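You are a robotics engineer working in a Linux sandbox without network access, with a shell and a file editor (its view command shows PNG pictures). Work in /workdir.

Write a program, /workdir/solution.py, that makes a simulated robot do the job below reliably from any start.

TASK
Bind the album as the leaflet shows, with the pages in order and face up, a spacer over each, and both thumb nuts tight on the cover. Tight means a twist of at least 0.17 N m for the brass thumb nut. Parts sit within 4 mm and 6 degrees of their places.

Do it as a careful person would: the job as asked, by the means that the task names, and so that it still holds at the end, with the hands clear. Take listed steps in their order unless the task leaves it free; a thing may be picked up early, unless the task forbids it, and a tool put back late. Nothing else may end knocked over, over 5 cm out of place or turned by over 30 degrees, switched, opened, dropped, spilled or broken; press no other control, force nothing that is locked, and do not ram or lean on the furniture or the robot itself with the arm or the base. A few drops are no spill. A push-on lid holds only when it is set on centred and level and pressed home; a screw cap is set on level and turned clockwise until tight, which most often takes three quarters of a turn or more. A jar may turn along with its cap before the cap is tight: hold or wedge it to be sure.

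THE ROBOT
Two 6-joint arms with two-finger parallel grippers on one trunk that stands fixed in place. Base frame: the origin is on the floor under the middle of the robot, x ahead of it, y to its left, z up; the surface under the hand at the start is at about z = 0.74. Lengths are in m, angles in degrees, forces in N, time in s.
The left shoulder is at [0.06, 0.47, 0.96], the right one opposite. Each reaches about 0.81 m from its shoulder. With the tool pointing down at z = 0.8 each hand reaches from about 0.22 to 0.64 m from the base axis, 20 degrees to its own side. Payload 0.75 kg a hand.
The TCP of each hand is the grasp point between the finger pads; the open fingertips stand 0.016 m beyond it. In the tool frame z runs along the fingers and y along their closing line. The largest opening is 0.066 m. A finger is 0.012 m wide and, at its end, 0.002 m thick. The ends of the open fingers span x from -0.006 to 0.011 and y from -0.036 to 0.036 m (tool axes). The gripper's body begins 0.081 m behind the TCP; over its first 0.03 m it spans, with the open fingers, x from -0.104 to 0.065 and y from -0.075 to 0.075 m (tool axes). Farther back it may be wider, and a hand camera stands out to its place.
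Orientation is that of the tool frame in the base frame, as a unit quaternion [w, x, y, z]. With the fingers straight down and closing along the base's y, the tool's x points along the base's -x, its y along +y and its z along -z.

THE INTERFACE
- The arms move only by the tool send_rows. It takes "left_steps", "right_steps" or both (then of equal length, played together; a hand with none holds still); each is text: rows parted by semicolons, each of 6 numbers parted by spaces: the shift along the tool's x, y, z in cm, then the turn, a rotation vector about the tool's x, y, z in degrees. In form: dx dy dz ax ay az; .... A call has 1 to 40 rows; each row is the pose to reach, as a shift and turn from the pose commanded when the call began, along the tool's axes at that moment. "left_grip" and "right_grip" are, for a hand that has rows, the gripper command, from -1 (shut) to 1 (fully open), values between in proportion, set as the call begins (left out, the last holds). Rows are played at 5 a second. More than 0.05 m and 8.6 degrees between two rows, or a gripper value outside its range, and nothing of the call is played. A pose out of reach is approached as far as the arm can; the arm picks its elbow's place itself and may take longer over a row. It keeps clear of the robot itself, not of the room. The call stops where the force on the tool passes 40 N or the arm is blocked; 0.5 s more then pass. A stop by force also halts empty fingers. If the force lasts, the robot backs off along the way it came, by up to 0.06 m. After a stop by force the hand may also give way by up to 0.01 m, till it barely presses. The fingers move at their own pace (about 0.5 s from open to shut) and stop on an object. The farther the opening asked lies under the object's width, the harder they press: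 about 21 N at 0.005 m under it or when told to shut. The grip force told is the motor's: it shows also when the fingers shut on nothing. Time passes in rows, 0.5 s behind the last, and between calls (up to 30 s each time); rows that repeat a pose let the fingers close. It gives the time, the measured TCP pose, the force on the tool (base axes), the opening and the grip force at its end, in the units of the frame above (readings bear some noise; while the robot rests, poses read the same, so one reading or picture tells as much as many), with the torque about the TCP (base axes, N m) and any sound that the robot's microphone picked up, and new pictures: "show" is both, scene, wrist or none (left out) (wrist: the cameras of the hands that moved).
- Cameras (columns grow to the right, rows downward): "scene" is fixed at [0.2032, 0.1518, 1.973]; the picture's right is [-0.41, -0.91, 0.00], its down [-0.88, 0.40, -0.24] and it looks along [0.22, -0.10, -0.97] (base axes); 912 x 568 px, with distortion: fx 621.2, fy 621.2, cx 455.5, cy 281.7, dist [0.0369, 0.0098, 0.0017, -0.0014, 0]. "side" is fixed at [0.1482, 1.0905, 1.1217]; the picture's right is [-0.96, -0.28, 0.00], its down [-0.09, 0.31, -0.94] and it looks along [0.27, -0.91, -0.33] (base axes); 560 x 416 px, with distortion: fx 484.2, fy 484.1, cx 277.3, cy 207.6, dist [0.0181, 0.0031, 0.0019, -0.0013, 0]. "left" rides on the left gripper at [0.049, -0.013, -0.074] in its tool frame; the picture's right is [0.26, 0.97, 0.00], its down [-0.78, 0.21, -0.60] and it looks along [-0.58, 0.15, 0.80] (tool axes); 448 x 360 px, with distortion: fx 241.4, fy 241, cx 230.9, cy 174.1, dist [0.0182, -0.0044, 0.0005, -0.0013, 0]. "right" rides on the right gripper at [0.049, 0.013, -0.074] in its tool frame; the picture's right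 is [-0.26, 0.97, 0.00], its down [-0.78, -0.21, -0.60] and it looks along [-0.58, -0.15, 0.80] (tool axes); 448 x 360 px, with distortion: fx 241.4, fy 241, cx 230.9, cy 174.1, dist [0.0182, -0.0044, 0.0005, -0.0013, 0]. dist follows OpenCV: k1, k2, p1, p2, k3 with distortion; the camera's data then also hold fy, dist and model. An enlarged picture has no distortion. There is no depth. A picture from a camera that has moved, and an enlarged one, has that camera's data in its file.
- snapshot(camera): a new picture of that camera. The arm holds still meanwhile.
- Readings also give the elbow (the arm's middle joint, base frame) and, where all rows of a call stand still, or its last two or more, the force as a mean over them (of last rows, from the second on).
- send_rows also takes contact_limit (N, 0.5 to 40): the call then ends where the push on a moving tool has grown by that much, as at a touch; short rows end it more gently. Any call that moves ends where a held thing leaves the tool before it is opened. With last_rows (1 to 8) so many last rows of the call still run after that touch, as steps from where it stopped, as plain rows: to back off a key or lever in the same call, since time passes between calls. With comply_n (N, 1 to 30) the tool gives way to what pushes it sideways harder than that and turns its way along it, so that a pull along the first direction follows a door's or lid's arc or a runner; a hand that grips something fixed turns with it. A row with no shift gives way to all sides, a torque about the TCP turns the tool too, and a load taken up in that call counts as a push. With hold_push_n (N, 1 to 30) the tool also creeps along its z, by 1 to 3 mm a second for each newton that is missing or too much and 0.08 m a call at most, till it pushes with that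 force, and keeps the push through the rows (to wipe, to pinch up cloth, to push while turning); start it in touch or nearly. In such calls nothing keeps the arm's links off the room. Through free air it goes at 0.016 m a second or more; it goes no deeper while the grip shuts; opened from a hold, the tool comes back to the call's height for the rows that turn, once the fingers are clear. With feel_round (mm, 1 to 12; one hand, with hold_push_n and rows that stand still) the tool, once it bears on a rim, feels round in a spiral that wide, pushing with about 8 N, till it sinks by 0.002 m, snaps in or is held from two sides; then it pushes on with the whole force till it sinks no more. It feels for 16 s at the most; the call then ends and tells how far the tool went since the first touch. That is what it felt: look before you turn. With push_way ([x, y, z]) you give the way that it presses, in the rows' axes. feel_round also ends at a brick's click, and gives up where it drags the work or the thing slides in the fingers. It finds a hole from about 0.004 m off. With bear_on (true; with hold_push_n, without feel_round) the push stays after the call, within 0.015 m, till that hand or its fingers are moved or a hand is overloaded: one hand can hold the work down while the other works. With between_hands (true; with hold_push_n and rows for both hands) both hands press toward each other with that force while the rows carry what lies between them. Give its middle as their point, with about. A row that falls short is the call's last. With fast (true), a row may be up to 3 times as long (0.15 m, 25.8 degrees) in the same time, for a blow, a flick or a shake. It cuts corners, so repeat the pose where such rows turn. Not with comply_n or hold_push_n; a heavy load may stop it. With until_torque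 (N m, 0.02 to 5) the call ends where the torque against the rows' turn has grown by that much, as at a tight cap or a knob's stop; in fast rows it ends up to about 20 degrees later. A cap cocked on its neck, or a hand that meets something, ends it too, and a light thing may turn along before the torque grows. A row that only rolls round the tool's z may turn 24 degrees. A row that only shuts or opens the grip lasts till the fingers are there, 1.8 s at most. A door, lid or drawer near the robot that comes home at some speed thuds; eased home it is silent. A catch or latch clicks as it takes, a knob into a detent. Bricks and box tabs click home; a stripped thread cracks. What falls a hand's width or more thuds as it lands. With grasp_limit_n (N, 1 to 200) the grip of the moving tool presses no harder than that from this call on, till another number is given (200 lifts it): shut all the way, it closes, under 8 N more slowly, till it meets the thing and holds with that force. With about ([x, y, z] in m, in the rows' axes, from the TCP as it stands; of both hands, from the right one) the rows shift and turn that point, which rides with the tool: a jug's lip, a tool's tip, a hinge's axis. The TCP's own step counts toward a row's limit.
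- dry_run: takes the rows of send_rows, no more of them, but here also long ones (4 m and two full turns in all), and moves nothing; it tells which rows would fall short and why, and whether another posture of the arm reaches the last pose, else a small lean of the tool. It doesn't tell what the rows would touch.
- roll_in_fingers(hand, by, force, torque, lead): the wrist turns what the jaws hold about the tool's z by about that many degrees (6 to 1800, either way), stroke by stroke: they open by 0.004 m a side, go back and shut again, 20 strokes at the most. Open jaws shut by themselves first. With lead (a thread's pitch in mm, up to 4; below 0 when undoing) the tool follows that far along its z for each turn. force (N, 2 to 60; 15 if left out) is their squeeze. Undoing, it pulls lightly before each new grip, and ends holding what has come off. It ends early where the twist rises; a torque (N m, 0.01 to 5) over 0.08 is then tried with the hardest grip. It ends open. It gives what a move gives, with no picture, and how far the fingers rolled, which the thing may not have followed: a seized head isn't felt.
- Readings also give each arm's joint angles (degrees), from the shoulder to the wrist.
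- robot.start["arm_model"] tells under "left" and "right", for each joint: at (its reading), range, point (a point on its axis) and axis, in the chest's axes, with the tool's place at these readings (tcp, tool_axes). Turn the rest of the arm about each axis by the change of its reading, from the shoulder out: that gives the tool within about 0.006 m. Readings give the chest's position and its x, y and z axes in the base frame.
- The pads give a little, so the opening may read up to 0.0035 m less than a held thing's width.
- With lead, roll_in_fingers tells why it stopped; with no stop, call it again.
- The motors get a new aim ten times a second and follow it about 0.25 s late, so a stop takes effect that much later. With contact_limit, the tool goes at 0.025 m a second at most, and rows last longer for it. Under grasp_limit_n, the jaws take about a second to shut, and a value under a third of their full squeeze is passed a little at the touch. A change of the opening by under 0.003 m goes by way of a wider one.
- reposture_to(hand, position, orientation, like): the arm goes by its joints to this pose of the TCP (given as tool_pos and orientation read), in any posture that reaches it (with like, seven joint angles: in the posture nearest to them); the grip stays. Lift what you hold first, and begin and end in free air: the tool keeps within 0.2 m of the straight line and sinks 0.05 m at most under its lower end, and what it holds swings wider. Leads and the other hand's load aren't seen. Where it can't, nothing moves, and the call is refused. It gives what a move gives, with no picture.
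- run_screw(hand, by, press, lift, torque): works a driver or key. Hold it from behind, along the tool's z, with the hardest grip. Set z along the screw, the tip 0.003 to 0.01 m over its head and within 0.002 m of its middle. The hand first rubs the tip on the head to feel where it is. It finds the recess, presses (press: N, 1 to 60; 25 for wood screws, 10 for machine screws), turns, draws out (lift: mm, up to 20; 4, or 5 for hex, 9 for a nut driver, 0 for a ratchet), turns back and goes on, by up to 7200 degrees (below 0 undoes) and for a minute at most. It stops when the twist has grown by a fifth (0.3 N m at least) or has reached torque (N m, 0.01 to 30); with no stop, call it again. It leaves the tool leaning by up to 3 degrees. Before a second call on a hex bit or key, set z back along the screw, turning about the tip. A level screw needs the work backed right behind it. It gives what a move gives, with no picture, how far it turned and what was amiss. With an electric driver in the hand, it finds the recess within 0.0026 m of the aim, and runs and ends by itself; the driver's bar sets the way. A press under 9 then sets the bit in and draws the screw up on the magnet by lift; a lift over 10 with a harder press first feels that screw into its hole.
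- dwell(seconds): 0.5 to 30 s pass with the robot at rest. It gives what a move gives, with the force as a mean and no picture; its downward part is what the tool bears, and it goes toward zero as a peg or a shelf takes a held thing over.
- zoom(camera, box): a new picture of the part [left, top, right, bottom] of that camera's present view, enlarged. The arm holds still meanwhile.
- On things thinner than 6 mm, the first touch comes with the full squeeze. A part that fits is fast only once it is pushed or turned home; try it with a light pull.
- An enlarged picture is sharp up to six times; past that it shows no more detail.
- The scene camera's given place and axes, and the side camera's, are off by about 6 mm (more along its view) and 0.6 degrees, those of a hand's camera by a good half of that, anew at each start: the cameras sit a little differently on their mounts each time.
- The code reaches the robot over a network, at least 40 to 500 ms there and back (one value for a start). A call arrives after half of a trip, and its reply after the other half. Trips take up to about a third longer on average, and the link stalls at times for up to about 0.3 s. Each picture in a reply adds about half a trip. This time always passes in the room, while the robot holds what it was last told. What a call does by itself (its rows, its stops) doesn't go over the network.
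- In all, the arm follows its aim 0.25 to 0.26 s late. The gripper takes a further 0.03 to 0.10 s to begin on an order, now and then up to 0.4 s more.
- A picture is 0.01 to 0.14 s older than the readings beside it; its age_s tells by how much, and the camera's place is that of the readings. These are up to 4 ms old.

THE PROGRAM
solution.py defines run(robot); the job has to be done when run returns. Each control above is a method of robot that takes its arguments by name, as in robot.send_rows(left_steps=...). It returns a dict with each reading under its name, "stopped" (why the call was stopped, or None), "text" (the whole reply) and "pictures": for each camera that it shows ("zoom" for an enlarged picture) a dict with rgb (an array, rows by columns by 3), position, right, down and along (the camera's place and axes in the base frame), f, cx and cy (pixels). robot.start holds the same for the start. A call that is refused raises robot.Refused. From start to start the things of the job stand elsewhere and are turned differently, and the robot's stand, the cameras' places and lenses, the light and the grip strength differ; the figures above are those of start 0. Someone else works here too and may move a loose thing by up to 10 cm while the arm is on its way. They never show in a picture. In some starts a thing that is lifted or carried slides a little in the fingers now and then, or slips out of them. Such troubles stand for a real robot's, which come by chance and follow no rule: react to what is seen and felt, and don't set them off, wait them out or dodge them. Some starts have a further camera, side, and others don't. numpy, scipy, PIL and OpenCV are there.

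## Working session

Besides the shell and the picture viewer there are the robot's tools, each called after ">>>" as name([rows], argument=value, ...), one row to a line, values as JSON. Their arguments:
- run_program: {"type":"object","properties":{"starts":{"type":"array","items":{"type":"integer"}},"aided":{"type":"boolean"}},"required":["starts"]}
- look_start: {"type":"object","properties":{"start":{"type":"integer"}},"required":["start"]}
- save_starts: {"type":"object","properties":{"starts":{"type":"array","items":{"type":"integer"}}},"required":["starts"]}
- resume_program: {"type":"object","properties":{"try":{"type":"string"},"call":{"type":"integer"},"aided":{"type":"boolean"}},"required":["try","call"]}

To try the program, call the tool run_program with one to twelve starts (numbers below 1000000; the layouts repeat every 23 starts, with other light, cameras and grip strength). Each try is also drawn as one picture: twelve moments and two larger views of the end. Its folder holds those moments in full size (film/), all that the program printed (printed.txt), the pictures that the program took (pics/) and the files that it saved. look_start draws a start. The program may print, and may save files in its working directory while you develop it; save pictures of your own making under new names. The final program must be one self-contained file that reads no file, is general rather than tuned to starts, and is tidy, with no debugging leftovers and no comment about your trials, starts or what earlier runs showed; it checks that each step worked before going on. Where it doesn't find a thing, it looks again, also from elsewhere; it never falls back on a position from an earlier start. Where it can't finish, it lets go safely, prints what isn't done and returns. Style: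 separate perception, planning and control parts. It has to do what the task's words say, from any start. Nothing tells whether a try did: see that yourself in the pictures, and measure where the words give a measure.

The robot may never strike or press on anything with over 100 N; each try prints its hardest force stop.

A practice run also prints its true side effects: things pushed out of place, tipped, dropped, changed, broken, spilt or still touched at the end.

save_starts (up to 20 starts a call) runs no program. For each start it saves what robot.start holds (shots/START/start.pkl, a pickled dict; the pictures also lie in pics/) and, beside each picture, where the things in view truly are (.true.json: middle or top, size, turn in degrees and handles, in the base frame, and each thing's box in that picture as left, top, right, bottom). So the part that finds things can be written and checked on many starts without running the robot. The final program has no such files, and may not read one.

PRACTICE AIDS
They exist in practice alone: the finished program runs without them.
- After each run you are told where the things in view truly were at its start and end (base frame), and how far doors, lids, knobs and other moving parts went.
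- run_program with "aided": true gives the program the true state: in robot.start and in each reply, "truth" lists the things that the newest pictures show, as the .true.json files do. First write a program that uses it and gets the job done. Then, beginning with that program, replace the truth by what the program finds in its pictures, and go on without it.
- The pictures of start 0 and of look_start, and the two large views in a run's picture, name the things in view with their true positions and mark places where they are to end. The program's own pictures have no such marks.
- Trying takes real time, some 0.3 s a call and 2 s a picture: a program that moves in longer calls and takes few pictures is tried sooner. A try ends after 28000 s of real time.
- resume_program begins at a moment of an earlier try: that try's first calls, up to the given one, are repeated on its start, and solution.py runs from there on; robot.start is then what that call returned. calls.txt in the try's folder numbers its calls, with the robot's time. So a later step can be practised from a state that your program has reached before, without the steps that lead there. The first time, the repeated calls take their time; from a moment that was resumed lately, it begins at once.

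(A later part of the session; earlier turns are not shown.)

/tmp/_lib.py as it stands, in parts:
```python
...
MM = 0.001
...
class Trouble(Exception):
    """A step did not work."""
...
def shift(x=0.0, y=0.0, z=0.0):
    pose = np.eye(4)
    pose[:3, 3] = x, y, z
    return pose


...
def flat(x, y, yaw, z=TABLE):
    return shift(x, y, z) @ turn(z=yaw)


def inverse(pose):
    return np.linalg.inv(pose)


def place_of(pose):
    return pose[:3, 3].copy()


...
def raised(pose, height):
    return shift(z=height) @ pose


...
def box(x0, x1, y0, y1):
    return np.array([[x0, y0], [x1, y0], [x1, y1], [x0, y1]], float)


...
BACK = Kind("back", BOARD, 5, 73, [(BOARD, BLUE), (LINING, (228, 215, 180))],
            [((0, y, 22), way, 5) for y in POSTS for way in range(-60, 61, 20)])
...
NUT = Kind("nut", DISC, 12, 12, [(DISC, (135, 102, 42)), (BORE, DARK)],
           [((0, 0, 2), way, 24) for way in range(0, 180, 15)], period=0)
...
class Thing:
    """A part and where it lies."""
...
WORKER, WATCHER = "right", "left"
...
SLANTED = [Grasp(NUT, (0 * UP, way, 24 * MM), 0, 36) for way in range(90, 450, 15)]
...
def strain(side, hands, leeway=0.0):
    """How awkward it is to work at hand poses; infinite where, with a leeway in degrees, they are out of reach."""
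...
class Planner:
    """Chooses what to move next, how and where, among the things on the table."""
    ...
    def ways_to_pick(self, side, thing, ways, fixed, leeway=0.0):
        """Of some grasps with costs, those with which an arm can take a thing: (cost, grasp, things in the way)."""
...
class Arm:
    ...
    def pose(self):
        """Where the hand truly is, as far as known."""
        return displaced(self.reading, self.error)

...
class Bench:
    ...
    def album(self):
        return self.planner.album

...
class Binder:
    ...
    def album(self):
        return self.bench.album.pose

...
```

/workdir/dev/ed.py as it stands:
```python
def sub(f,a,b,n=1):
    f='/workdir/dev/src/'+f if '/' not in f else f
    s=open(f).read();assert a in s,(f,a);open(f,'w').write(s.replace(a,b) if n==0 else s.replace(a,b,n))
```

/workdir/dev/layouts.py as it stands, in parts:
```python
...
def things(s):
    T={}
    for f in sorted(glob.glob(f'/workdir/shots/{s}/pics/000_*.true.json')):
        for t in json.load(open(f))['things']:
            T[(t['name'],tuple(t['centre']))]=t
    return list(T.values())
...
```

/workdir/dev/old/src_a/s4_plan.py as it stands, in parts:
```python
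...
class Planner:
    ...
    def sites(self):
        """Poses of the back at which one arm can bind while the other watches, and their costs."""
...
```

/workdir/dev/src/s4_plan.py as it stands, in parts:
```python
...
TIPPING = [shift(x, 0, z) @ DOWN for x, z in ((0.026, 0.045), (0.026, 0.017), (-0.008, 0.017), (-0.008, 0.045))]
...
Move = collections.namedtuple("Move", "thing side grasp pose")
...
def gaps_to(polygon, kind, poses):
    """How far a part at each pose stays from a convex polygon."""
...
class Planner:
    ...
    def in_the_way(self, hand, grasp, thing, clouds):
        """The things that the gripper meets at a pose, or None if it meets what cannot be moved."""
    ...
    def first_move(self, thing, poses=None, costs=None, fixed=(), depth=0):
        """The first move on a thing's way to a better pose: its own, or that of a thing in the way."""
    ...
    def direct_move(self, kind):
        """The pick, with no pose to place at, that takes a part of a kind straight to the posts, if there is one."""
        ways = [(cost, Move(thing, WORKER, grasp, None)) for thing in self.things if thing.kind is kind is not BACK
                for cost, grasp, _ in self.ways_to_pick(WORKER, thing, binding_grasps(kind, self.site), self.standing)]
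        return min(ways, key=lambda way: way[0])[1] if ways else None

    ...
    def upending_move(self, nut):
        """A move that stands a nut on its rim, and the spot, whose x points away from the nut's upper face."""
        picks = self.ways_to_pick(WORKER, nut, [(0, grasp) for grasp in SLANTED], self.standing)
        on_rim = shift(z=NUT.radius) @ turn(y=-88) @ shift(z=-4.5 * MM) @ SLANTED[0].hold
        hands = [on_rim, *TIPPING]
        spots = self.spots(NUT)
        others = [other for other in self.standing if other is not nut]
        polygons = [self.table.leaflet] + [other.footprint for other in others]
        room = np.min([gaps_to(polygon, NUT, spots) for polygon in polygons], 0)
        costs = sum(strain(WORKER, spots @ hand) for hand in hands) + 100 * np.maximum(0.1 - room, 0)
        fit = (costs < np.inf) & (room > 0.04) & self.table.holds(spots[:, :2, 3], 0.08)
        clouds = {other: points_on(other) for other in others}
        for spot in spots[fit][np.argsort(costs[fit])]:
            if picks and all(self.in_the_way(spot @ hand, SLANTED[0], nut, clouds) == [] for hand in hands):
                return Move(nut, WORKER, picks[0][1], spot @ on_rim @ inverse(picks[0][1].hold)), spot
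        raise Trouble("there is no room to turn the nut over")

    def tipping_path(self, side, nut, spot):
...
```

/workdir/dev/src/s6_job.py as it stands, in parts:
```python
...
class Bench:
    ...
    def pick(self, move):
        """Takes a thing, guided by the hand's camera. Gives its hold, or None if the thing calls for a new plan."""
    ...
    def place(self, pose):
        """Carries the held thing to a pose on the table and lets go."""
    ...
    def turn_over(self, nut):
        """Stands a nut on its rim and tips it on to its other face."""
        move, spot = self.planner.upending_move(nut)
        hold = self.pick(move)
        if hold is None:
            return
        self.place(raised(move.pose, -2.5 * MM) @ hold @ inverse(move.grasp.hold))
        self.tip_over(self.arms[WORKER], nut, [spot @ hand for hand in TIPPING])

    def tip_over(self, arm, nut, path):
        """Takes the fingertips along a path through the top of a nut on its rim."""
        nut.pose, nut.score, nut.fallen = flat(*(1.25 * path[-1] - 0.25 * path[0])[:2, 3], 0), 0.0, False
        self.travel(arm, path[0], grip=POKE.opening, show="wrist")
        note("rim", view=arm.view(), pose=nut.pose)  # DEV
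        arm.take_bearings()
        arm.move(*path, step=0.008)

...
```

```bash
cd /workdir; cat dev/src/s8_nuts.py dev/src/s9_main.py; cat dev/src/s1_parts.py | sed -n 90,177p
```

```text
class Fastener:
    """Runs the thumb nuts down the posts and tightens them, guided by the worker's own camera."""

    CLOSE_UP = [90, 30, 370, 255]
    HOVER, PLUNGE, HIGH = 2.5 * MM, 8 * MM, 46 * MM
    STARTED, SEATED, PITCH = POST_TOP - 4 * MM, level_of(len(STACK)), 0.8 * MM
    OPEN, STROKE = 50 * MM, 150
    PRESS, SNUG, TIGHT = 12.0, 0.12, 0.24
    GRIP = Grasp(NUT, ((0, 0, 5.3 * MM), 90, 24 * MM), 180, 0).hold

    def __init__(self, bench):
        self.bench, self.arm = bench, bench.arms[WORKER]
        self.hold = None
        self.play = np.eye(4)
        self.begun = set()
        self.firm_tries = 0

    def post(self, y):
        """The frame at the foot of a post."""
        return self.bench.album.pose @ shift(y=y * MM) @ self.play

    def find_cover(self, view, anew=False):
        """Takes the album's pose from that of its cover."""
        lift = shift(z=self.SEATED - COVER.thickness)
        pose, share = sight_cover(view, self.bench.album.pose @ lift, anew)
        say("cover share %.2f" % share, mmdeg(offset(self.bench.album.pose @ lift, pose)))  # DEV
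        note("cover", view=view, pose=pose, guess=self.bench.album.pose @ lift)  # DEV
        if share < 0.45:
            raise Trouble("the album is not where it was")
        self.bench.album.pose = flat(*pose[:2, 3], yaw_of(pose), pose[2, 3] - lift[2, 3])

    def come_over(self, y):
        """Takes the hand high over a post, with its camera over the cover, and finds the album."""
        self.bench.park(WATCHER)
        self.play = np.eye(4)
        hover = self.post(y) @ shift(z=POST_TOP + self.HIGH) @ self.hold
        if self.bench.move:
            self.bench.carry_to(hover, show="wrist")
        else:
            self.bench.travel(self.arm, hover, grip=self.OPEN, show="wrist")
        self.find_cover(self.arm.take_bearings(), anew=True)

    def measure(self, y, with_post=False):
        """Finds the held nut and the album in a close-up; gives the nut's pose at the post."""
        view = self.arm.view(self.CLOSE_UP)
        nut, share = sight_nut(view, self.arm.pose @ inverse(self.hold), 4 * MM, 1.5 * MM)
        say("held nut share %.2f" % share, mmdeg(offset(self.arm.pose @ inverse(self.hold), nut)))  # DEV
        note("nut", view=view, pose=nut)  # DEV
        if share < 0.4:
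            raise Trouble("the nut is not in the hand as it should be")
        self.hold = inverse(nut) @ self.arm.pose
        view.hide_prism(nut, 1.08 * NUT.body, NUT.thickness)
        self.find_cover(view)
        if with_post:
            foot = self.bench.album.pose @ shift(y=y * MM)
            pose, share = sight_post(view, foot)
            say("post share %.2f" % share, np.round(place_of(inverse(foot) @ pose) * 1e3, 2))  # DEV
            if share < 0.5:
                raise Trouble("the post is not where it should be")
            self.play = shift(*place_of(inverse(foot) @ pose)[:2])
        say("nut rel", np.round(offset(np.eye(4), inverse(self.post(y)) @ nut) * [1e3, 1e3, 1e3, 1, 1, 1], 2))  # DEV
        return inverse(self.post(y)) @ nut

    def start_nut(self, y):
        """Sets a nut on a post and gives it its first turn."""
        hold = self.bench.fetch(NUT)
        thing = self.bench.move.thing
        self.hold = turn(z=-np.degrees(np.arctan2(hold[1, 0], hold[0, 0]))) @ hold
        self.come_over(y)
        self.arm.settle(self.post(y) @ shift(z=POST_TOP + self.HIGH) @ self.hold, 0.8)
        self.measure(y, with_post=True)
        for dx, dy in ((0, 0), (0, 0), (0.9, 0), (-0.9, 0), (0, 0.9), (0, -0.9)):
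            self.arm.settle(self.post(y) @ shift(z=POST_TOP + 6 * MM) @ self.hold, 0.8)
            self.measure(y)
            nut = self.post(y) @ shift(dx * MM, dy * MM, POST_TOP + self.HOVER)
            self.arm.line_up(nut @ self.hold, place_of(nut)[None], 0.45 * MM)
            self.arm.sink(nut @ self.hold, raised(nut, -self.PLUNGE) @ self.hold, 0.002)
            say("plunged", mmdeg(offset(self.post(y), self.arm.pose @ inverse(self.hold))))  # DEV
            place = place_of(self.measure(y))
            if place[2] < (POST_TOP + self.STARTED) / 2 and length(place[:2]) < 2 * MM:
                break
        else:
            raise Trouble("the nut does not go on its post")
        self.begun.add(y)
        self.bench.use_up(thing)
        try:
            self.stroke(self.STROKE, 23, self.SNUG, 0.7 * self.PRESS)
        finally:
            self.bench.let_go()

    def stroke(self, end, step, torque, press):
        """Turns the gripped nut while pressing the album to the table; tells whether the torque rose."""
        z0 = self.arm.pose[2, 3]  # DEV
        self.arm.bear_down(press)
        force = self.arm.read("force")  # DEV
        start = self.arm.q[5]  # DEV
        z1 = self.arm.pose[2, 3]  # DEV
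        stopped = self.arm.roll(end, step, until_torque=torque)
        say("stroke", torque, stopped, "%.0f" % (self.arm.q[5] - start), force, self.arm.read("opening"), self.arm.read("moment"), "z %.1f %.1f %.1f" % ((z0 - TABLE) / MM, (z1 - z0) / MM, (self.arm.pose[2, 3] - z0) / MM), self.arm.read("force")[2])  # DEV
        if not stopped:
            self.arm.bear_down(0.0)
        return stopped and self.arm.read("opening") > 18 * MM

    def find_nut(self, y):
        """Goes with open fingers to the nut on a post; gives its pose, or None if it is not there."""
        self.hold = self.GRIP
        self.come_over(y)
        guess = self.post(y) @ shift(z=(self.STARTED + self.SEATED) / 2)
        self.arm.settle(raised(guess, 0.018) @ self.GRIP, 0.8)
        view = self.arm.view(self.CLOSE_UP)
        nut, share = sight_nut(view, guess, 4 * MM, 2 * MM)
        say("find nut share %.2f" % share, mmdeg(offset(self.post(y), nut)))  # DEV
        note("nut", view=view, pose=nut)  # DEV
        return nut if share > 0.5 else None

    def take_hold(self, nut):
        """Turns the open hand back, centres it on a nut and grips; gives the nut's pose."""
        self.arm.roll(-self.STROKE, 23, grip=self.OPEN, show="wrist")
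        for _ in range(3):
            view = self.arm.view()
            seen, share = sight_nut(view, nut, 5 * MM, 0.5 * MM)
            say("regrip share %.2f" % share, mmdeg(offset(nut, seen))[:3])  # DEV
            note("nut", view=view, pose=seen)  # DEV
            if share < 0.6:
                raise Trouble("the nut is not on its post")
            self.bench.album.pose = shift(*offset(nut, seen)[:2]) @ self.bench.album.pose
            nut = flat(*seen[:2, 3], np.degrees(np.arctan2(*self.arm.pose[1::-1, 0])), nut[2, 3])
            miss = offset(nut @ self.GRIP, self.arm.pose)
            say("  miss", mmdeg(miss))  # DEV
            if length(miss[:2]) < 1.1 * MM and abs(miss[2]) < 1.2 * MM and length(miss[3:]) < 1.3:
                break
            self.arm.settle(nut @ self.GRIP, 0.6, show="wrist")
        self.arm.move(self.arm.pose, grip=32 * MM)
        self.arm.set_grip(0.0)
        say("gripped", self.arm.read("opening"))  # DEV
        if not 18 * MM < self.arm.read("opening") < 26 * MM:
            raise Trouble("the fingers missed the nut")
        return nut

    def drive(self, nut, snug=False):
        """Runs a nut down in quick strokes until it is snug, then slowly until it is tight."""
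        seat = self.bench.album.pose[2, 3] + self.SEATED
        for _ in range(16):
            nut = self.take_hold(nut)
            start, height = self.arm.q[5], self.arm.pose[2, 3]
            if snug:
                stopped = self.stroke(start + 64, 4, self.TIGHT, self.PRESS)
            else:
                stopped = self.stroke(self.STROKE, 23, self.SNUG, self.PRESS)
            advance = self.arm.q[5] - start
            if advance > 50 and not snug:
                self.firm_tries = 0
            hand = self.arm.pose
            self.arm.move(hand, hand, raised(hand, height - hand[2, 3]), grip=self.OPEN)
            if snug and stopped:
                return
            snug = stopped
            nut = raised(nut, -np.clip(advance / 360 * self.PITCH, 0, max(nut[2, 3] - seat, 0)))
        raise Trouble("the nut does not get tight")

    def fasten(self, y):
        """Puts a nut on a post, unless it is there, and makes it tight."""
        nut = self.find_nut(y) if y in self.begun else None
        if nut is None:
            if y in self.begun:
                self.begun.remove(y)
                self.bench.loose.append(NUT)
            self.start_nut(y)
            nut = self.post(y) @ shift(z=self.STARTED - self.PITCH / 2)
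        self.drive(nut)

    def check(self, y):
        """Sees that a nut sits on the cover and tries it again, until the stack has settled under both."""
        if self.firm_tries >= 2 * len(POSTS):
            return
        nut = self.find_nut(y)
        if nut is None or (inverse(self.post(y)) @ nut)[2, 3] > self.SEATED + 2.5 * MM:
            raise Trouble("the nut does not sit on the cover")
        self.drive(self.post(y) @ shift(z=self.SEATED), snug=True)
        self.firm_tries += 1


# =============================================================================
# The job
# =============================================================================

def steps_of(bench):
    binder, fastener = Binder(bench), Fastener(bench)
    return ([("mapping the table", bench.set_up), ("setting out the back", bench.set_out_back)]
            + [(f"threading the {kind.name}", functools.partial(binder.add, kind)) for kind in STACK]
            + [(f"fastening nut {index}", functools.partial(fastener.fasten, y)) for index, y in enumerate(POSTS, 1)]
            + [("checking the nuts", functools.partial(fastener.check, y)) for y in 4 * POSTS])


def work(bench, steps):
    """Takes the steps in order, each in several attempts; gives the names of those that are not done."""
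    troubles = (Trouble, bench.robot.Refused, ValueError, cv2.error)

    def insist(action):
        for _ in range(3):
            with contextlib.suppress(*troubles):
                return action()
            say("stand down failed")  # DEV

    for index, (name, step) in enumerate(steps):
        checkpoint(name, (bench, steps[index:]))  # DEV
        for _ in range(6):
            try:
                step()
                break
            except troubles as trouble:
                print(f"While {name}: {trouble}")
                say("TROUBLE", name, trouble, "" if isinstance(trouble, Trouble) else traceback.format_exc())  # DEV
                insist(bench.recover)
        else:
            return [name for name, _ in itertools.groupby(name for name, _ in steps[index:])]
    insist(bench.stand_down)
    return []


def run(robot):
    bench = Bench(robot)
    undone = work(bench, steps_of(bench))
    print("Not done: " + ", ".join(undone) if undone else "The album is bound.")
    kind.outline.loop(ornament, 11)
    return kind


HOUSE = np.array([[71, -15], [101, -15], [101, 5], [86, 18], [71, 5]], float)
PAGES = [
    page("orange", (238, 142, 58), ((70, 50, 80), (170, 100, 85)), -41, ring(86, 0, 16, 32),
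         [(way, 32, 0) for way in range(0, 180, 20)]),
    page("green", (90, 160, 86), ((85, 115, 65), (185, 195, 210)), -20, HOUSE, [(0, 30, 0), (90, 33, 1.5)]),
    page("purple", (150, 92, 178), ((45, 40, 42), (55, 45, 48)), 0, ring(86, 0, (19, 11.5), 10, 90),
         [(way, 33, 2.5) for way in range(18, 360, 72)]),
    page("yellow", (240, 218, 75), ((130, 180, 170), (140, 180, 220)), 20, ring(86, 0, 18, 6),
         [(way, 31, 0) for way in (30, 90, 150)]),
    page("pink", (238, 155, 172), ((90, 125, 65), (180, 190, 205)), 41, ring(86, 0, (18, 16, 13, 16), 24),
         [(way, 31, 0) for way in (30, 90, 150)]),
]

BOARD, PLAQUE, LINING = box(-15.7, 139.7, -55.7, 55.7), box(44, 106, -17, 17), box(15, 135, -50, 50)
STRIPS = box(23, 134, 32, 44.5), box(23, 134, -44.5, -32)
COVER = Kind("cover", BOARD, 5, 14, [(BOARD, BLUE), (PLAQUE, WOOD)] + [(s, (230, 140, 165)) for s in STRIPS],
             [((66, 0, 5), 90, 34)]).with_holes()
COVER.outline.loop(PLAQUE, 14).loop(STRIPS[0], 5).loop(STRIPS[1], 5)

BACK = Kind("back", BOARD, 5, 73, [(BOARD, BLUE), (LINING, (228, 215, 180))],
            [((0, y, 22), way, 5) for y in POSTS for way in range(-60, 61, 20)])
BACK.outline.loop(LINING, 5)
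for post in POSTS:
    BACK.outline.rod(0, post, 2.5, range(8, 64, 4))

BAR = box(-11, 11, -54, 54)
SPACER = Kind("spacer", BAR, 9, 9, [(BAR, (175, 140, 98))] + [(ring(0, y, 3.1), DARK) for y in POSTS],
              [((0, end * (31 - abs(way) / 5), 0), way,
                (22 + 12 * abs(np.sin(np.radians(way)))) / np.cos(np.radians(way)))
               for end in (0, -1, 1) for way in (0, -20, 20, -38, 38, -50, 50)], period=180).with_holes()
for corner in BAR:
    SPACER.outline.edge([*corner, 0.5], [*corner, 8.5], 1.0, [corner[0], 0, 0])

DISC, BORE = ring(0, 0, 12, 32), ring(0, 0, 2.65, 16)
NUT = Kind("nut", DISC, 12, 12, [(DISC, (135, 102, 42)), (BORE, DARK)],
           [((0, 0, 2), way, 24) for way in range(0, 180, 15)], period=0)
NUT.paints.append([(DISC, (255, 240, 150)), (BORE, (70, 55, 25))])
NUT.outline = Outline().loop(DISC, 12, 1.0).loop(DISC, 3, 1.0, side=1).loop(BORE, 12)

STACK = [kind for sheet in PAGES for kind in (sheet, SPACER)] + [COVER]
KIT = [BACK] + STACK + [NUT, NUT]


def level_of(count):
    """The height of the stack with so many parts on the back."""
    return BACK.thickness + sum(kind.thickness for kind in STACK[:count])


def album_outline(count, whole):
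    """The edges of the back and its posts under so many parts; if whole, also those of the parts."""
    outline = Outline().loop(BOARD, 4.7, 1.5, side=-1).loop(BOARD, 0.3, 1.5, side=1)
    for y in POSTS:
        outline.rod(0, y, 2.38, np.arange(level_of(count) / MM + 1.5, 72.5, 0.6))
        outline.loop(ring(0, y, 2.2, 12), 72.8, side=-1)
    if count == 0:
        outline.loop(LINING, 5)
    for index, kind in enumerate(STACK[:count] if whole else []):
        outline.rows = np.r_[outline.rows, kind.outline.rows + np.eye(9)[2] * level_of(index)]
    return outline


def block(kind, pose, margin):
    """The box that a part fills, grown by a margin in mm."""
    low, high = kind.body.min(0) / MM, kind.body.max(0) / MM
    return pose, (*low - margin, -margin), (*high + margin, kind.thickness / MM + margin)


def finger_outline(opening):
    """The edges of both fingers that stand out in the hand's own camera."""
    outline = Outline()
    for side in (1, -1):
        tip = np.array([0.0, side * opening / 2 / MM, 0.0])
        inner, outer = np.array([-0.349, 0.095 * side, -1]), np.array([0.202, 0.431 * side, -1])
        heel, toe = tip + [-4.85, 0, 0], tip + [4.95, 1.93 * side, 0]
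        outline.edge(tip + [-3, 0, 0], tip + [3, 0, 0], 0.6)
        outline.edge(heel + 2 * inner, heel + 20 * inner, 1.0).edge(toe + 2 * outer, toe + 14 * outer, 0.8)
    return outline


def finger_corners(opening, side):
    """Corners round one finger, in the hand's frame."""
    corners = np.array([[6, -1, 1], [-6, -1, 1], [6, 3, 1], [-6, 3, 1], [12, 9, -16], [-19, 2, -38],
                        [12, 45, -30], [0, 60, -45], [-25, 50, -60], [-29, 4, -62]])
    return (corners * MM + [0, opening / 2, 0]) * [1, side, 1]
```

View /workdir/runs/060_start321/film.png

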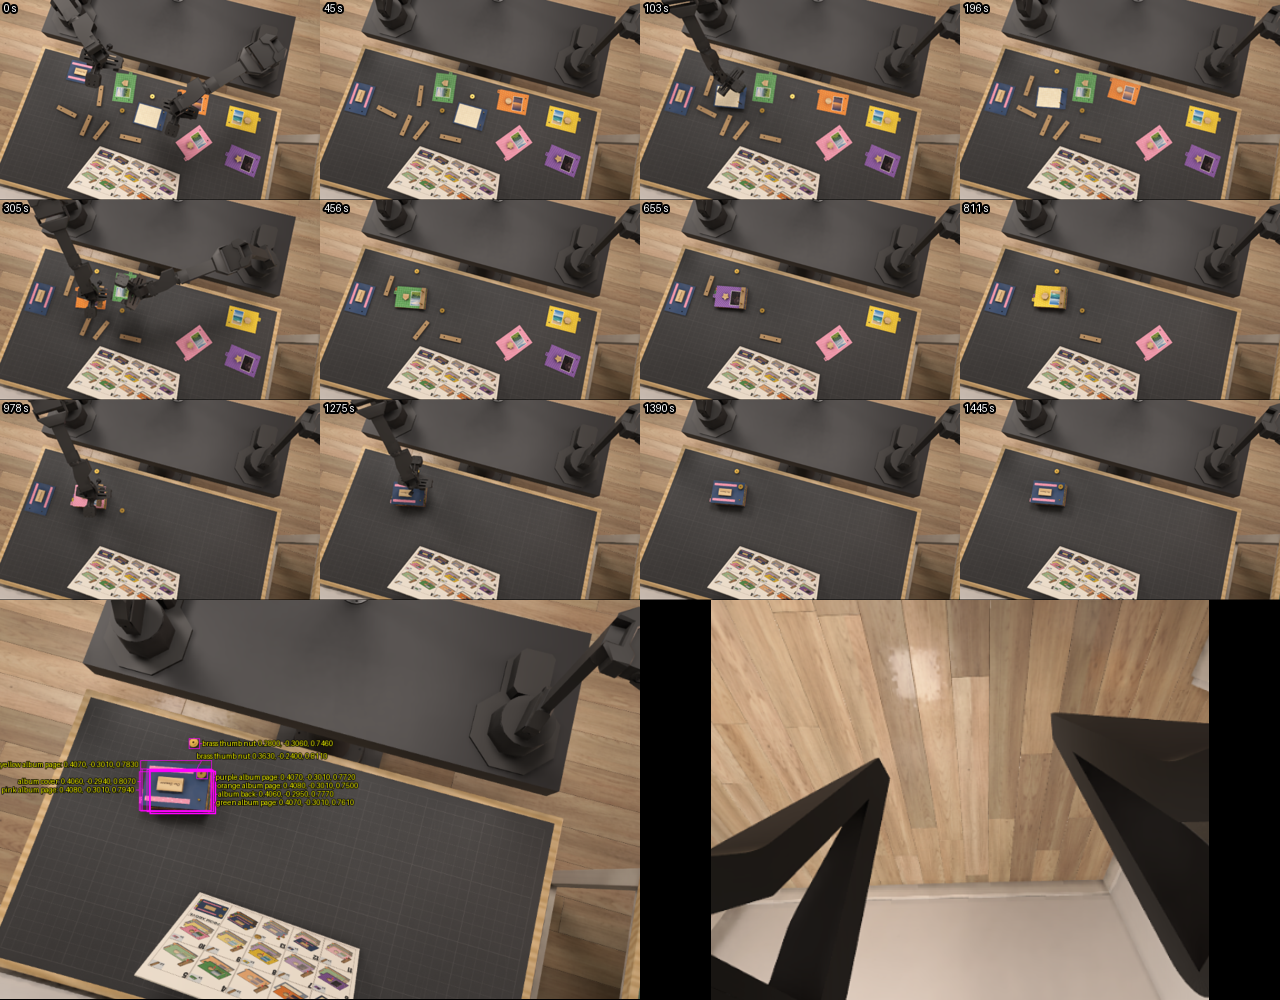

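```bash
cd /workdir/dev; cat lib.py | head -40; cat build.sh final.sh; cat x16.py 2>/dev/null || ls; tail -40 ../runs/060_start321/calls.txt | cut -c1-220; ls ../runs/060_start321/pics | tail -20
```

```text
import glob,re,os
_src=''.join(open(f).read() for f in sorted(glob.glob('/workdir/dev/src/s*.py')))
open('/tmp/_lib.py','w').write(_src)
exec(compile(_src,'/tmp/_lib.py','exec'))
import pickle,time
from plot import grid,panel
def load(run,s): return pickle.load(open(f'/workdir/runs/{run:03d}_start{s}/log.pkl','rb'))
def bgr(a): return np.clip(a[...,::-1],0,255).astype(np.uint8).copy()
def overlay(view,outline,pose,scale=2,im=None,col=(0,0,255)):
    if im is None: im=cv2.resize(bgr(view.rgb),None,fx=scale,fy=scale,interpolation=cv2.INTER_CUBIC)
    for u in trace(view,outline,pose)[1]:
        cv2.circle(im,tuple(int(round(((v+.5)*scale-.5)*16)) for v in u),14,col,-1,cv2.LINE_AA,4)
    return im
def V(d):
    v=View(d,d['pose']);v.hidden=np.unpackbits(d['hidden'])[:v.hidden.size].reshape(v.hidden.shape);return v
KIND={k.name:k for k in KIT}
def say(*a):pass
def note(*a,**k):pass
def mmdeg(o): return np.round(np.asarray(o) * [1e3, 1e3, 1e3, 1, 1, 1][:len(o)], 1)
np.set_printoptions(suppress=True, linewidth=200)
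def wrapped(angle, period=360.0): return (angle + period / 2) % period - period / 2
#!/bin/bash
cd /workdir && LC_ALL=C && cat $(ls dev/src/s*.py) dev/devlog.py dev/$1 > solution.py && python -c "import solution" && (python -m pyflakes solution.py 2>/dev/null | grep -v redefinition | head)
#!/bin/bash
cd /workdir && LC_ALL=C && cat $(ls dev/src/s*.py) | grep -v '# DEV$' > solution.py && python -c "import solution" && python dev/unused.py


def run(robot):
    robot = Counted(robot); t0 = time.time()
    try:
        bench, steps = restore('056_start216', 544, robot)
        print(work(bench, steps))
    except Exception:
        say(traceback.format_exc()); print(traceback.format_exc()[-600:])
    say('real', time.time() - t0)
    save_log()
517 1334.6 s send_rows
518 1335.8 s send_rows
519 1340.6 s send_rows
520 1342.2 s send_rows
521 1345.4 s send_rows
522 1347.0 s send_rows
523 1348.5 s reposture_to
524 1355.5 s send_rows
525 1356.6 s reposture_to
526 1356.8 s snapshot
527 1363.0 s send_rows
528 1364.7 s send_rows
529 1366.2 s reposture_to
530 1372.0 s send_rows
531 1373.0 s reposture_to
532 1373.3 s snapshot
533 1379.5 s send_rows
534 1381.2 s send_rows
535 1382.5 s reposture_to
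536 1388.4 s send_rows
537 1389.4 s reposture_to
538 1389.7 s snapshot
539 1396.6 s send_rows
540 1398.3 s send_rows
541 1399.8 s reposture_to
542 1406.4 s send_rows
543 1407.4 s reposture_to
544 1407.7 s snapshot
545 1414.1 s send_rows
546 1415.7 s send_rows
547 1417.1 s reposture_to
548 1423.3 s send_rows
549 1424.4 s reposture_to
550 1424.7 s snapshot
551 1432.4 s send_rows
552 1434.1 s send_rows
553 1435.5 s reposture_to
554 1442.9 s send_rows
555 1444.0 s reposture_to
556 1444.2 s snapshot
592_scene.json
592_scene.png
593_right.json
593_right.png
594_right.json
594_right.png
598_scene.json
598_scene.png
599_right.json
599_right.png
600_right.json
600_right.png
604_scene.json
604_scene.png
605_right.json
605_right.png
606_right.json
606_right.png
610_scene.json
610_scene.png
```

```bash
cd /workdir/dev; cat > k1.py <<'E'
from lib import *
class T:
    near=0.215;left=.63;right=-.63;leaflet=box(.66,.9,-.2,.2)
    def holds(s,p,m): return (p[...,0]>s.near+m)&(p[...,1]>s.right+m)&(p[...,1]<s.left-m)
t=T();p=Planner(t)
alb=flat(0.406,-0.295,-79)@shift(*-BACK.middle); p.album=Thing(BACK,alb); p.album.top=0.073
nut=Thing(NUT,flat(0.280,-0.306,0)); p.things=[nut]
print(place_of(alb))
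hands=nut.pose@np.array([g.reach for g in SLANTED])
print(np.round(strain(WORKER,hands),1))
print(len(p.ways_to_pick(WORKER,nut,[(0,g) for g in SLANTED],p.standing)))
import time
for y in np.arange(-0.55,0.01,0.05):
    row=''
    for x in np.arange(0.23,0.66,0.02):
        n=Thing(NUT,flat(x,y,0)); p.things=[n]
        row+='%3d'%len(p.ways_to_pick(WORKER,n,[(0,g) for g in SLANTED],p.standing))
    print('%.2f'%y,row)
E
python3 k1.py
```

```text
[ 0.39416984 -0.23413911  0.74      ]
[0.6 0.4 0.3 0.3 0.4 0.6 0.7 0.9 1.2 1.6 2.7 inf inf inf inf inf inf inf inf 2.3 1.5 1.2 0.9 0.7]
0
-0.55   7  9 12 10 11 11 11 11 12 12 12 13 14 15 14 12 11 12 10  9 10  8
-0.50   4  6  8  9  9 10 10 10 10 11 11 12 12 13 14 10  8  8  7 10  9  8
-0.45   3  4  5  7  7  7  7  7  8  8  8  9 10 11 12  8  8  8  8  7  7  8
-0.40   2  2  3  3  3  3  4  4  5  5  6  7  9 10 10  8  7  8  7  6  7  5
-0.35   0  1  1  0  0  0  0  0  0  0  0  1  7 10  8  5  7  6  5  5  5  5
-0.30   0  0  0  0  0  0  0  0  0  0  0  1  4  2  3  3  3  4  4  4  4  4
-0.25   0  0  1  1  2  2  0  0  0  0  0  3  2  1  2  2  3  3  4  3  4  3
-0.20   1  2  4  4  5  6  7  7  6  7  6  4  4  4  4  3  4  3  3  3  2  6
-0.15   3  4  6  7  8  9  9 10  8  7  6  5  5  4  4  4  4  4  3  2  2  1
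-0.10   4  5  7  8  9  8  8  8  7  6  6  7  6  6  6  4  5  3  3  5  2  0
-0.05   7  7  6  5  3  5  5  7  6  6  5  5  5  5  4  4  5  6  5  4  0  0
0.00   4  5  6  5  5  5  7  9  9  8  8  8  7  7  6  4  4  2  0  0  0  0
```

```bash
cd /workdir/dev; cat > e61.py <<'E'
from ed import sub
sub('s4_plan.py','''        """A move that stands a nut on its rim, and the spot, whose x points away from the nut's upper face."""
        picks = self.ways_to_pick(WORKER, nut, [(0, grasp) for grasp in SLANTED], self.standing)
''','''        """A move that stands a nut on its rim, and the spot, whose x points away from the nut's upper face.

        Where the nut lies too cramped for that, the move only makes room, and there is no spot.
        """
        slanted = [(0, grasp) for grasp in SLANTED]
        picks = self.ways_to_pick(WORKER, nut, slanted, self.standing)
''')
sub('s4_plan.py','''        for spot in spots[fit][np.argsort(costs[fit])]:
            if picks and all(self.in_the_way(spot @ hand, SLANTED[0], nut, clouds) == [] for hand in hands):
                return Move(nut, WORKER, picks[0][1], spot @ on_rim @ inverse(picks[0][1].hold)), spot
        raise Trouble("there is no room to turn the nut over")
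''','''        spots = spots[fit][np.argsort(costs[fit])]
        for spot in spots:
            if picks and all(self.in_the_way(spot @ hand, SLANTED[0], nut, clouds) == [] for hand in hands):
                return Move(nut, WORKER, picks[0][1], spot @ on_rim @ inverse(picks[0][1].hold)), spot
        spots = spots[:60]
        choices = np.array([len(self.ways_to_pick(WORKER, Thing(NUT, spot), slanted, others)) for spot in spots])
        move = not picks and choices.any() and self.first_move(nut, spots[choices > 0], 20 / choices[choices > 0])
        if not move:
            raise Trouble("there is no room to turn the nut over")
        return move, None
''')
sub('s6_job.py','''        """Stands a nut on its rim and tips it on to its other face."""
        move, spot = self.planner.upending_move(nut)
        hold = self.pick(move)
        if hold is None:
            return
        self.place(raised(move.pose, -2.5 * MM) @ hold @ inverse(move.grasp.hold))
        self.tip_over(self.arms[WORKER], nut, [spot @ hand for hand in TIPPING])
''','''        """Stands a nut on its rim and tips it on to its other face, or first makes room for that."""
        move, spot = self.planner.upending_move(nut)
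        hold = self.pick(move)
        if hold is None:
            return
        if spot is None:
            self.place(move.pose)
        else:
            self.place(raised(move.pose, -2.5 * MM) @ hold @ inverse(move.grasp.hold))
            self.tip_over(self.arms[WORKER], nut, [spot @ hand for hand in TIPPING])
''')
E
python3 e61.py; cat > k2.py <<'E'
from lib import *
class T:
    near=0.215;left=.63;right=-.63;leaflet=box(.66,.9,-.2,.2)
    def holds(s,p,m): return (p[...,0]>s.near+m)&(p[...,1]>s.right+m)&(p[...,1]<s.left-m)
t=T();p=Planner(t)
rng=np.random.default_rng(0)
import collections
res=collections.Counter(); t0=time.time()
for i in range(60):
    if i==0: alb=flat(0.406,-0.295,-79)@shift(*-BACK.middle); xy=(0.28,-0.306)
    else:
        alb=p.sites[rng.integers(len(p.sites))]; xy=(rng.uniform(.24,.62),rng.uniform(-.58,.0))
        if i%2: xy=(rng.uniform(.24,.45),rng.uniform(-.38,-.22))
    p.album=Thing(BACK,alb); p.album.top=0.073
    nut=Thing(NUT,flat(*xy,0)); p.things=[nut]
    if i%3==2: p.things.append(Thing(NUT,flat(rng.uniform(.24,.62),rng.uniform(-.58,.0),0)))
    if any(gaps_to(o.footprint,NUT,nut.pose[None])[0]<0.02 for o in p.standing if o is not nut): continue
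    if p.direct_move(NUT) is None: res['no direct']+=1; continue
    try:
        t1=time.time(); m,s=p.upending_move(nut)
        if s is None:
            dt=time.time()-t1
            m.thing.pose=m.pose@shift(*rng.normal(0,.003,2))
            n=len(p.ways_to_pick(WORKER,nut,[(0,g) for g in SLANTED],p.standing))
            m2,s2=p.upending_move(nut)
            print(np.round(xy,3),m.side,m.grasp.tilt,'->',np.round(m.pose[:2,3],3),n,'direct',p.direct_move(NUT) is not None,s2 is not None,'%.1fs'%dt)
            res['two' if s2 is not None else 'more']+=1
        else: res['one']+=1
    except Trouble as e: print(xy,e); res['fail']+=1
print(res,time.time()-t0)
E
python3 k2.py
```

```text
[ 0.28  -0.306] right 0 -> [ 0.5  -0.54] 14 direct True True 0.3s
[ 0.315 -0.289] right 0 -> [ 0.5  -0.52] 18 direct True True 0.3s
[ 0.258 -0.247] right 0 -> [ 0.395 -0.54 ] 13 direct True True 0.4s
Counter({'one': 32, 'two': 3, 'no direct': 2}) 6.189242601394653
```

```bash
cd /workdir; for s in 314 316 319 324; do echo == $s; cat runs/060_start$s/printed.txt; done; ls runs/060_start324/film; python3 - <<'E'
import cv2,numpy as np
ims=[]
for s in range(313,325):
    im=cv2.imread(f'/workdir/runs/060_start{s}/film.png')
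    c=im[600:1000,0:640]
    c=cv2.resize(c,(480,300),interpolation=cv2.INTER_AREA); cv2.putText(c,str(s),(5,20),0,0.7,(255,255,255),2); ims.append(c)
cv2.imwrite('/tmp/ends060.png',np.vstack([np.hstack(ims[i:i+3]) for i in range(0,12,3)]))
E
```

```text
== 314
While threading the orange page: the orange page does not lie on the stack
While threading the spacer: the left arm was stopped in row 3 (left hand): the held thing left the tool; the commanded pose is now the measured one
While threading the spacer: the left arm was stopped in row 11 (left hand): the held thing left the tool; the commanded pose is now the measured one
The album is bound.
== 316
While threading the green page: the right arm was stopped in row 9 (right hand): the held thing left the tool; the commanded pose is now the measured one
While threading the spacer: the right arm was stopped in row 3 (right hand): the held thing left the tool; the commanded pose is now the measured one
The album is bound.
== 319
While threading the green page: the green page does not go on the posts
While threading the spacer: the right arm was stopped in row 23 (right hand): the held thing left the tool; the commanded pose is now the measured one
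The album is bound.
== 324
While checking the nuts: the nut is not on its post
The album is bound.
00_0s.png
01_43s.png
02_102s.png
03_183s.png
04_285s.png
05_422s.png
06_632s.png
07_764s.png
08_927s.png
09_1146s.png
10_1345s.png
11_1569s.png
```

```bash
cd /workdir; cat dev/src/s7_bind.py
```

```text
# =============================================================================
# Control: binding
# =============================================================================

class Watch:
    """The watcher at its post, which tells where a part is on or over the posts."""

    def __init__(self, bench):
        self.bench, self.arm = bench, bench.arms[WATCHER]
        self.watched = self.album = self.between = self.wide = self.close = self.fix = self.post = None

    def take_post(self):
        """Brings the camera to the posts, unless it is there, and finds them."""
        if self.watched is not self.bench.album:
            self.watched, self.between, self.post = self.bench.album, None, None
            self.album = shift(*self.bench.drift(WATCHER) - self.bench.drift(WORKER)) @ self.watched.pose
        for _ in range(3):
            hand = watch_pose(self.album)[0]
            miss = offset(hand, self.arm.pose)
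            if self.post is self.arm.command and length(miss[:3]) < 0.015 and length(miss[3:]) < 3:
                break
            self.bench.travel(self.arm, hand, grip=WIDEST, show="wrist")
            self.wide = self.arm.take_bearings()
            self.post = self.arm.command
            self.fix = self.wide.pose @ inverse(View(self.arm.reply["pictures"][WATCHER]).pose)
            before = self.album  # DEV
            self.find_album(self.wide, 20 * MM)
            say("post", self.wide.levelled, mmdeg(self.arm.error)[2:], mmdeg(offset(before, self.album)))  # DEV
            note("post", view=self.wide, album=self.album, count=self.bench.count)  # DEV

    def find_album(self, view, reach):
        """Measures the album and passes its pose on to the worker."""
        pose, share = track_album(view, self.album, self.bench.count, reach)
        self.share = share  # DEV
        if share < 0.45:
            note("lost", view=view, album=self.album, count=self.bench.count)  # DEV
            self.post = None
            raise Trouble("the album is not where it was")
        self.album = pose
        if self.between is None:
            self.between = self.bench.album.pose[:2, 3] - pose[:2, 3]
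        self.bench.album.pose = flat(*pose[:2, 3] + self.between, yaw_of(pose))

    def shift_album(self, by):
        """Corrects where the worker takes the album to be."""
        self.between += by
        self.bench.album.pose = shift(*by) @ self.bench.album.pose

    def close_up(self):
        corners = self.wide.project(carry(self.album, [[-0.016, 0, 0], [0.14, 0, POST_TOP + 0.01]]))
        middle, half = corners.mean(0), (np.ptp(corners[:, 1]) / 2 + 5) * np.array([1.245, 1])
        box = [int(value) for value in np.r_[middle - half, middle + half].clip(0, np.tile(self.wide.size, 2))]
        view = View(self.bench.robot.zoom(camera=WATCHER, box=box)["pictures"]["zoom"])
        self.wide.pose = view.pose = self.fix @ view.pose
        view.levelled = self.wide.levelled
        return view

    def locate(self, kind, guess, reach, held=False, touched=False):
        """The pose of a part in the album's frame, and the share of its outline that fits."""
        view = self.close = self.close_up()
        before = self.album  # DEV
        pose, share = sight_part(view, kind, self.album @ guess, reach, held, touched)
        view.blocks.append(block(kind, pose, 1))
        note("sight", view=view, kind=kind.name, part=pose, before=before, guess=guess, count=self.bench.count, reading=self.bench.arms[WORKER].reading, held=held, blocks=view.blocks)  # DEV
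        self.find_album(view, 3 * MM)
        say("sight", kind.name, "share %.2f %.2f" % (share, self.share), "rel", np.round(offset(np.eye(4), inverse(self.album) @ pose) * [1e3, 1e3, 1e3, 1, 1, 1], 1), "surprise", mmdeg(offset(guess, inverse(self.album) @ pose)), "album", mmdeg(offset(before, self.album))[[0, 1, 2, 5]])  # DEV
        return inverse(self.album) @ pose, share


class Binder:
    """Threads pages, spacers and the cover on the posts."""

    HOVER, PLUNGE, PAST_THREAD = 2.5 * MM, 8 * MM, 61 * MM
    HOLES = np.array([[0, y * MM, 0] for y in POSTS])

    def __init__(self, bench):
        self.bench, self.arm = bench, bench.arms[WORKER]
        self.watch = Watch(bench)
        self.hold = self.offered = None
        self.touched = False

    @property
    def album(self):
        return self.bench.album.pose

    @property
    def top(self):
        return level_of(self.bench.count)

    @property
    def held(self):
        """The held part's pose in the album's frame."""
        return inverse(self.album) @ self.arm.pose @ inverse(self.hold)

    def hand_for(self, pose):
        return self.album @ pose @ self.hold

    def assume(self, pose):
        self.hold = inverse(self.album @ pose) @ self.arm.pose

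    def measure(self, kind, reach):
        """Has the watcher tell where the held part is."""
        pose, share = self.watch.locate(kind, self.held, reach, True, self.touched)
        if share < (0.62 if kind in PAGES else 0.5):
            raise Trouble(f"the {kind.name} is not in the hand as it should be")
        self.assume(pose)
        return pose

    def offer(self, kind):
        """Brings a part over the posts and into the watcher's sight."""
        self.hold = self.bench.fetch(kind)
        self.offered, self.touched = self.bench.move.thing, False
        options = {"show": "wrist"} if kind is SPACER else {}
        self.bench.carry_to(self.hand_for(shift(z=POST_TOP + 0.014)), **options)
        if options:
            self.arm.take_bearings()
        self.watch.take_post()
        expected = self.held
        pose = self.measure(kind, 10 * MM)
        self.watch.shift_album(-0.7 * offset(self.album @ expected, self.album @ pose)[:2])
        self.assume(pose)

    def hover(self):
        self.arm.settle(self.hand_for(shift(z=POST_TOP + 6 * MM)), 0.8)

    def snag(self, kind, height):
        """Where the higher hole lies from its post, unless both holes are down on their posts to about a height."""
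        miss = carry(self.measure(kind, 4 * MM), self.HOLES) - self.HOLES
        if miss[:, 2].max() > height + 3.4 * MM or length(miss[:, :2]).max() > 3 * MM:
            return miss[miss[:, 2].argmax(), :2]
        return None

    def enter(self, kind, aside):
        """Lines the holes up over the posts and sinks the part; tells whether both holes have followed."""
        start = shift(*aside, POST_TOP + self.HOVER)
        end = raised(start, -self.PLUNGE)
        self.arm.line_up(self.hand_for(start), carry(self.album @ start, self.HOLES), 0.42 * MM)
        self.touched = True
        self.arm.sink(self.hand_for(start), self.hand_for(end), 0.002)
        return self.snag(kind, end[2, 3]) is None

    def pass_step(self, kind):
        """Sinks the part past the step under the threads, easing it sideways off that; tells whether it has passed."""
        self.arm.sink(self.arm.pose, self.hand_for(shift(z=self.PAST_THREAD)), 0.002)
        for sweep in (1.5, 3.5, 5, 6.5, 8):
            snag = self.snag(kind, self.PAST_THREAD)
            if snag is None:
                return True
            say("SWEEP", np.round(snag * 1e3, 1))  # DEV
            self.arm.move(self.hand_for(shift(*-sweep * MM * unit(snag), self.PAST_THREAD)), step=0.002)
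        return self.snag(kind, self.PAST_THREAD) is None

    def thread(self, kind):
        """Gets both holes onto the posts, or leaves the part clear of them."""
        try:
            for aside in ((0, 0), (0, 0), (-0.8, 0), (0.8, 0), (0, 0.7), (0, -0.7), (-1.5, 0), (1.5, 0)):
                self.hover()
                self.measure(kind, 3 * MM)
                if self.enter(kind, np.array(aside) * MM) and self.pass_step(kind):
                    return
            raise Trouble(f"the {kind.name} does not go on the posts")
        except Trouble:
            self.hover()
            raise

    def lower(self, kind):
        """Slides the threaded part down, lets go of it there and rises."""
        with contextlib.suppress(Trouble):
            if self.top < self.PAST_THREAD - 0.015:
                self.arm.sink(self.arm.pose, self.hand_for(shift(z=self.top + 2 * MM)), 0.008)
                self.measure(kind, 4 * MM)
            self.arm.sink(self.arm.pose, self.hand_for(shift(z=self.top - 0.5 * MM)))
        self.bench.let_go()
        self.arm.move(raised(self.arm.pose, TABLE + OVER_POSTS - self.arm.pose[2, 3]))

    def is_seated(self, kind):
        """Whether the part lies on the stack with the posts through its holes."""
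        seat = shift(z=self.top)
        for _ in range(2):
            with contextlib.suppress(Trouble):
                self.watch.take_post()
                pose, share = self.watch.locate(kind, seat, 3 * MM)
                if (share > 0.6 and length(carry(pose, self.HOLES) - carry(seat, self.HOLES)).max() < 3.2 * MM
                        and shows_colour(self.watch.close, kind, self.watch.album @ seat, KIT[self.bench.count])):
                    return True
        return False

    def add(self, kind):
        """Puts the next part on the stack, unless an earlier attempt has left it there."""
        if not (self.offered and self.is_seated(kind)):
            self.offered = None
            self.offer(kind)
            self.thread(kind)
            self.lower(kind)
            if not self.is_seated(kind):
                self.offered.pose, self.bench.lost = self.album @ shift(z=self.top), (self.offered, WORKER)
                raise Trouble(f"the {kind.name} does not lie on the stack")
        self.bench.use_up(self.offered)
        self.bench.count, self.offered = self.bench.count + 1, None
        self.bench.album.top = self.top
```

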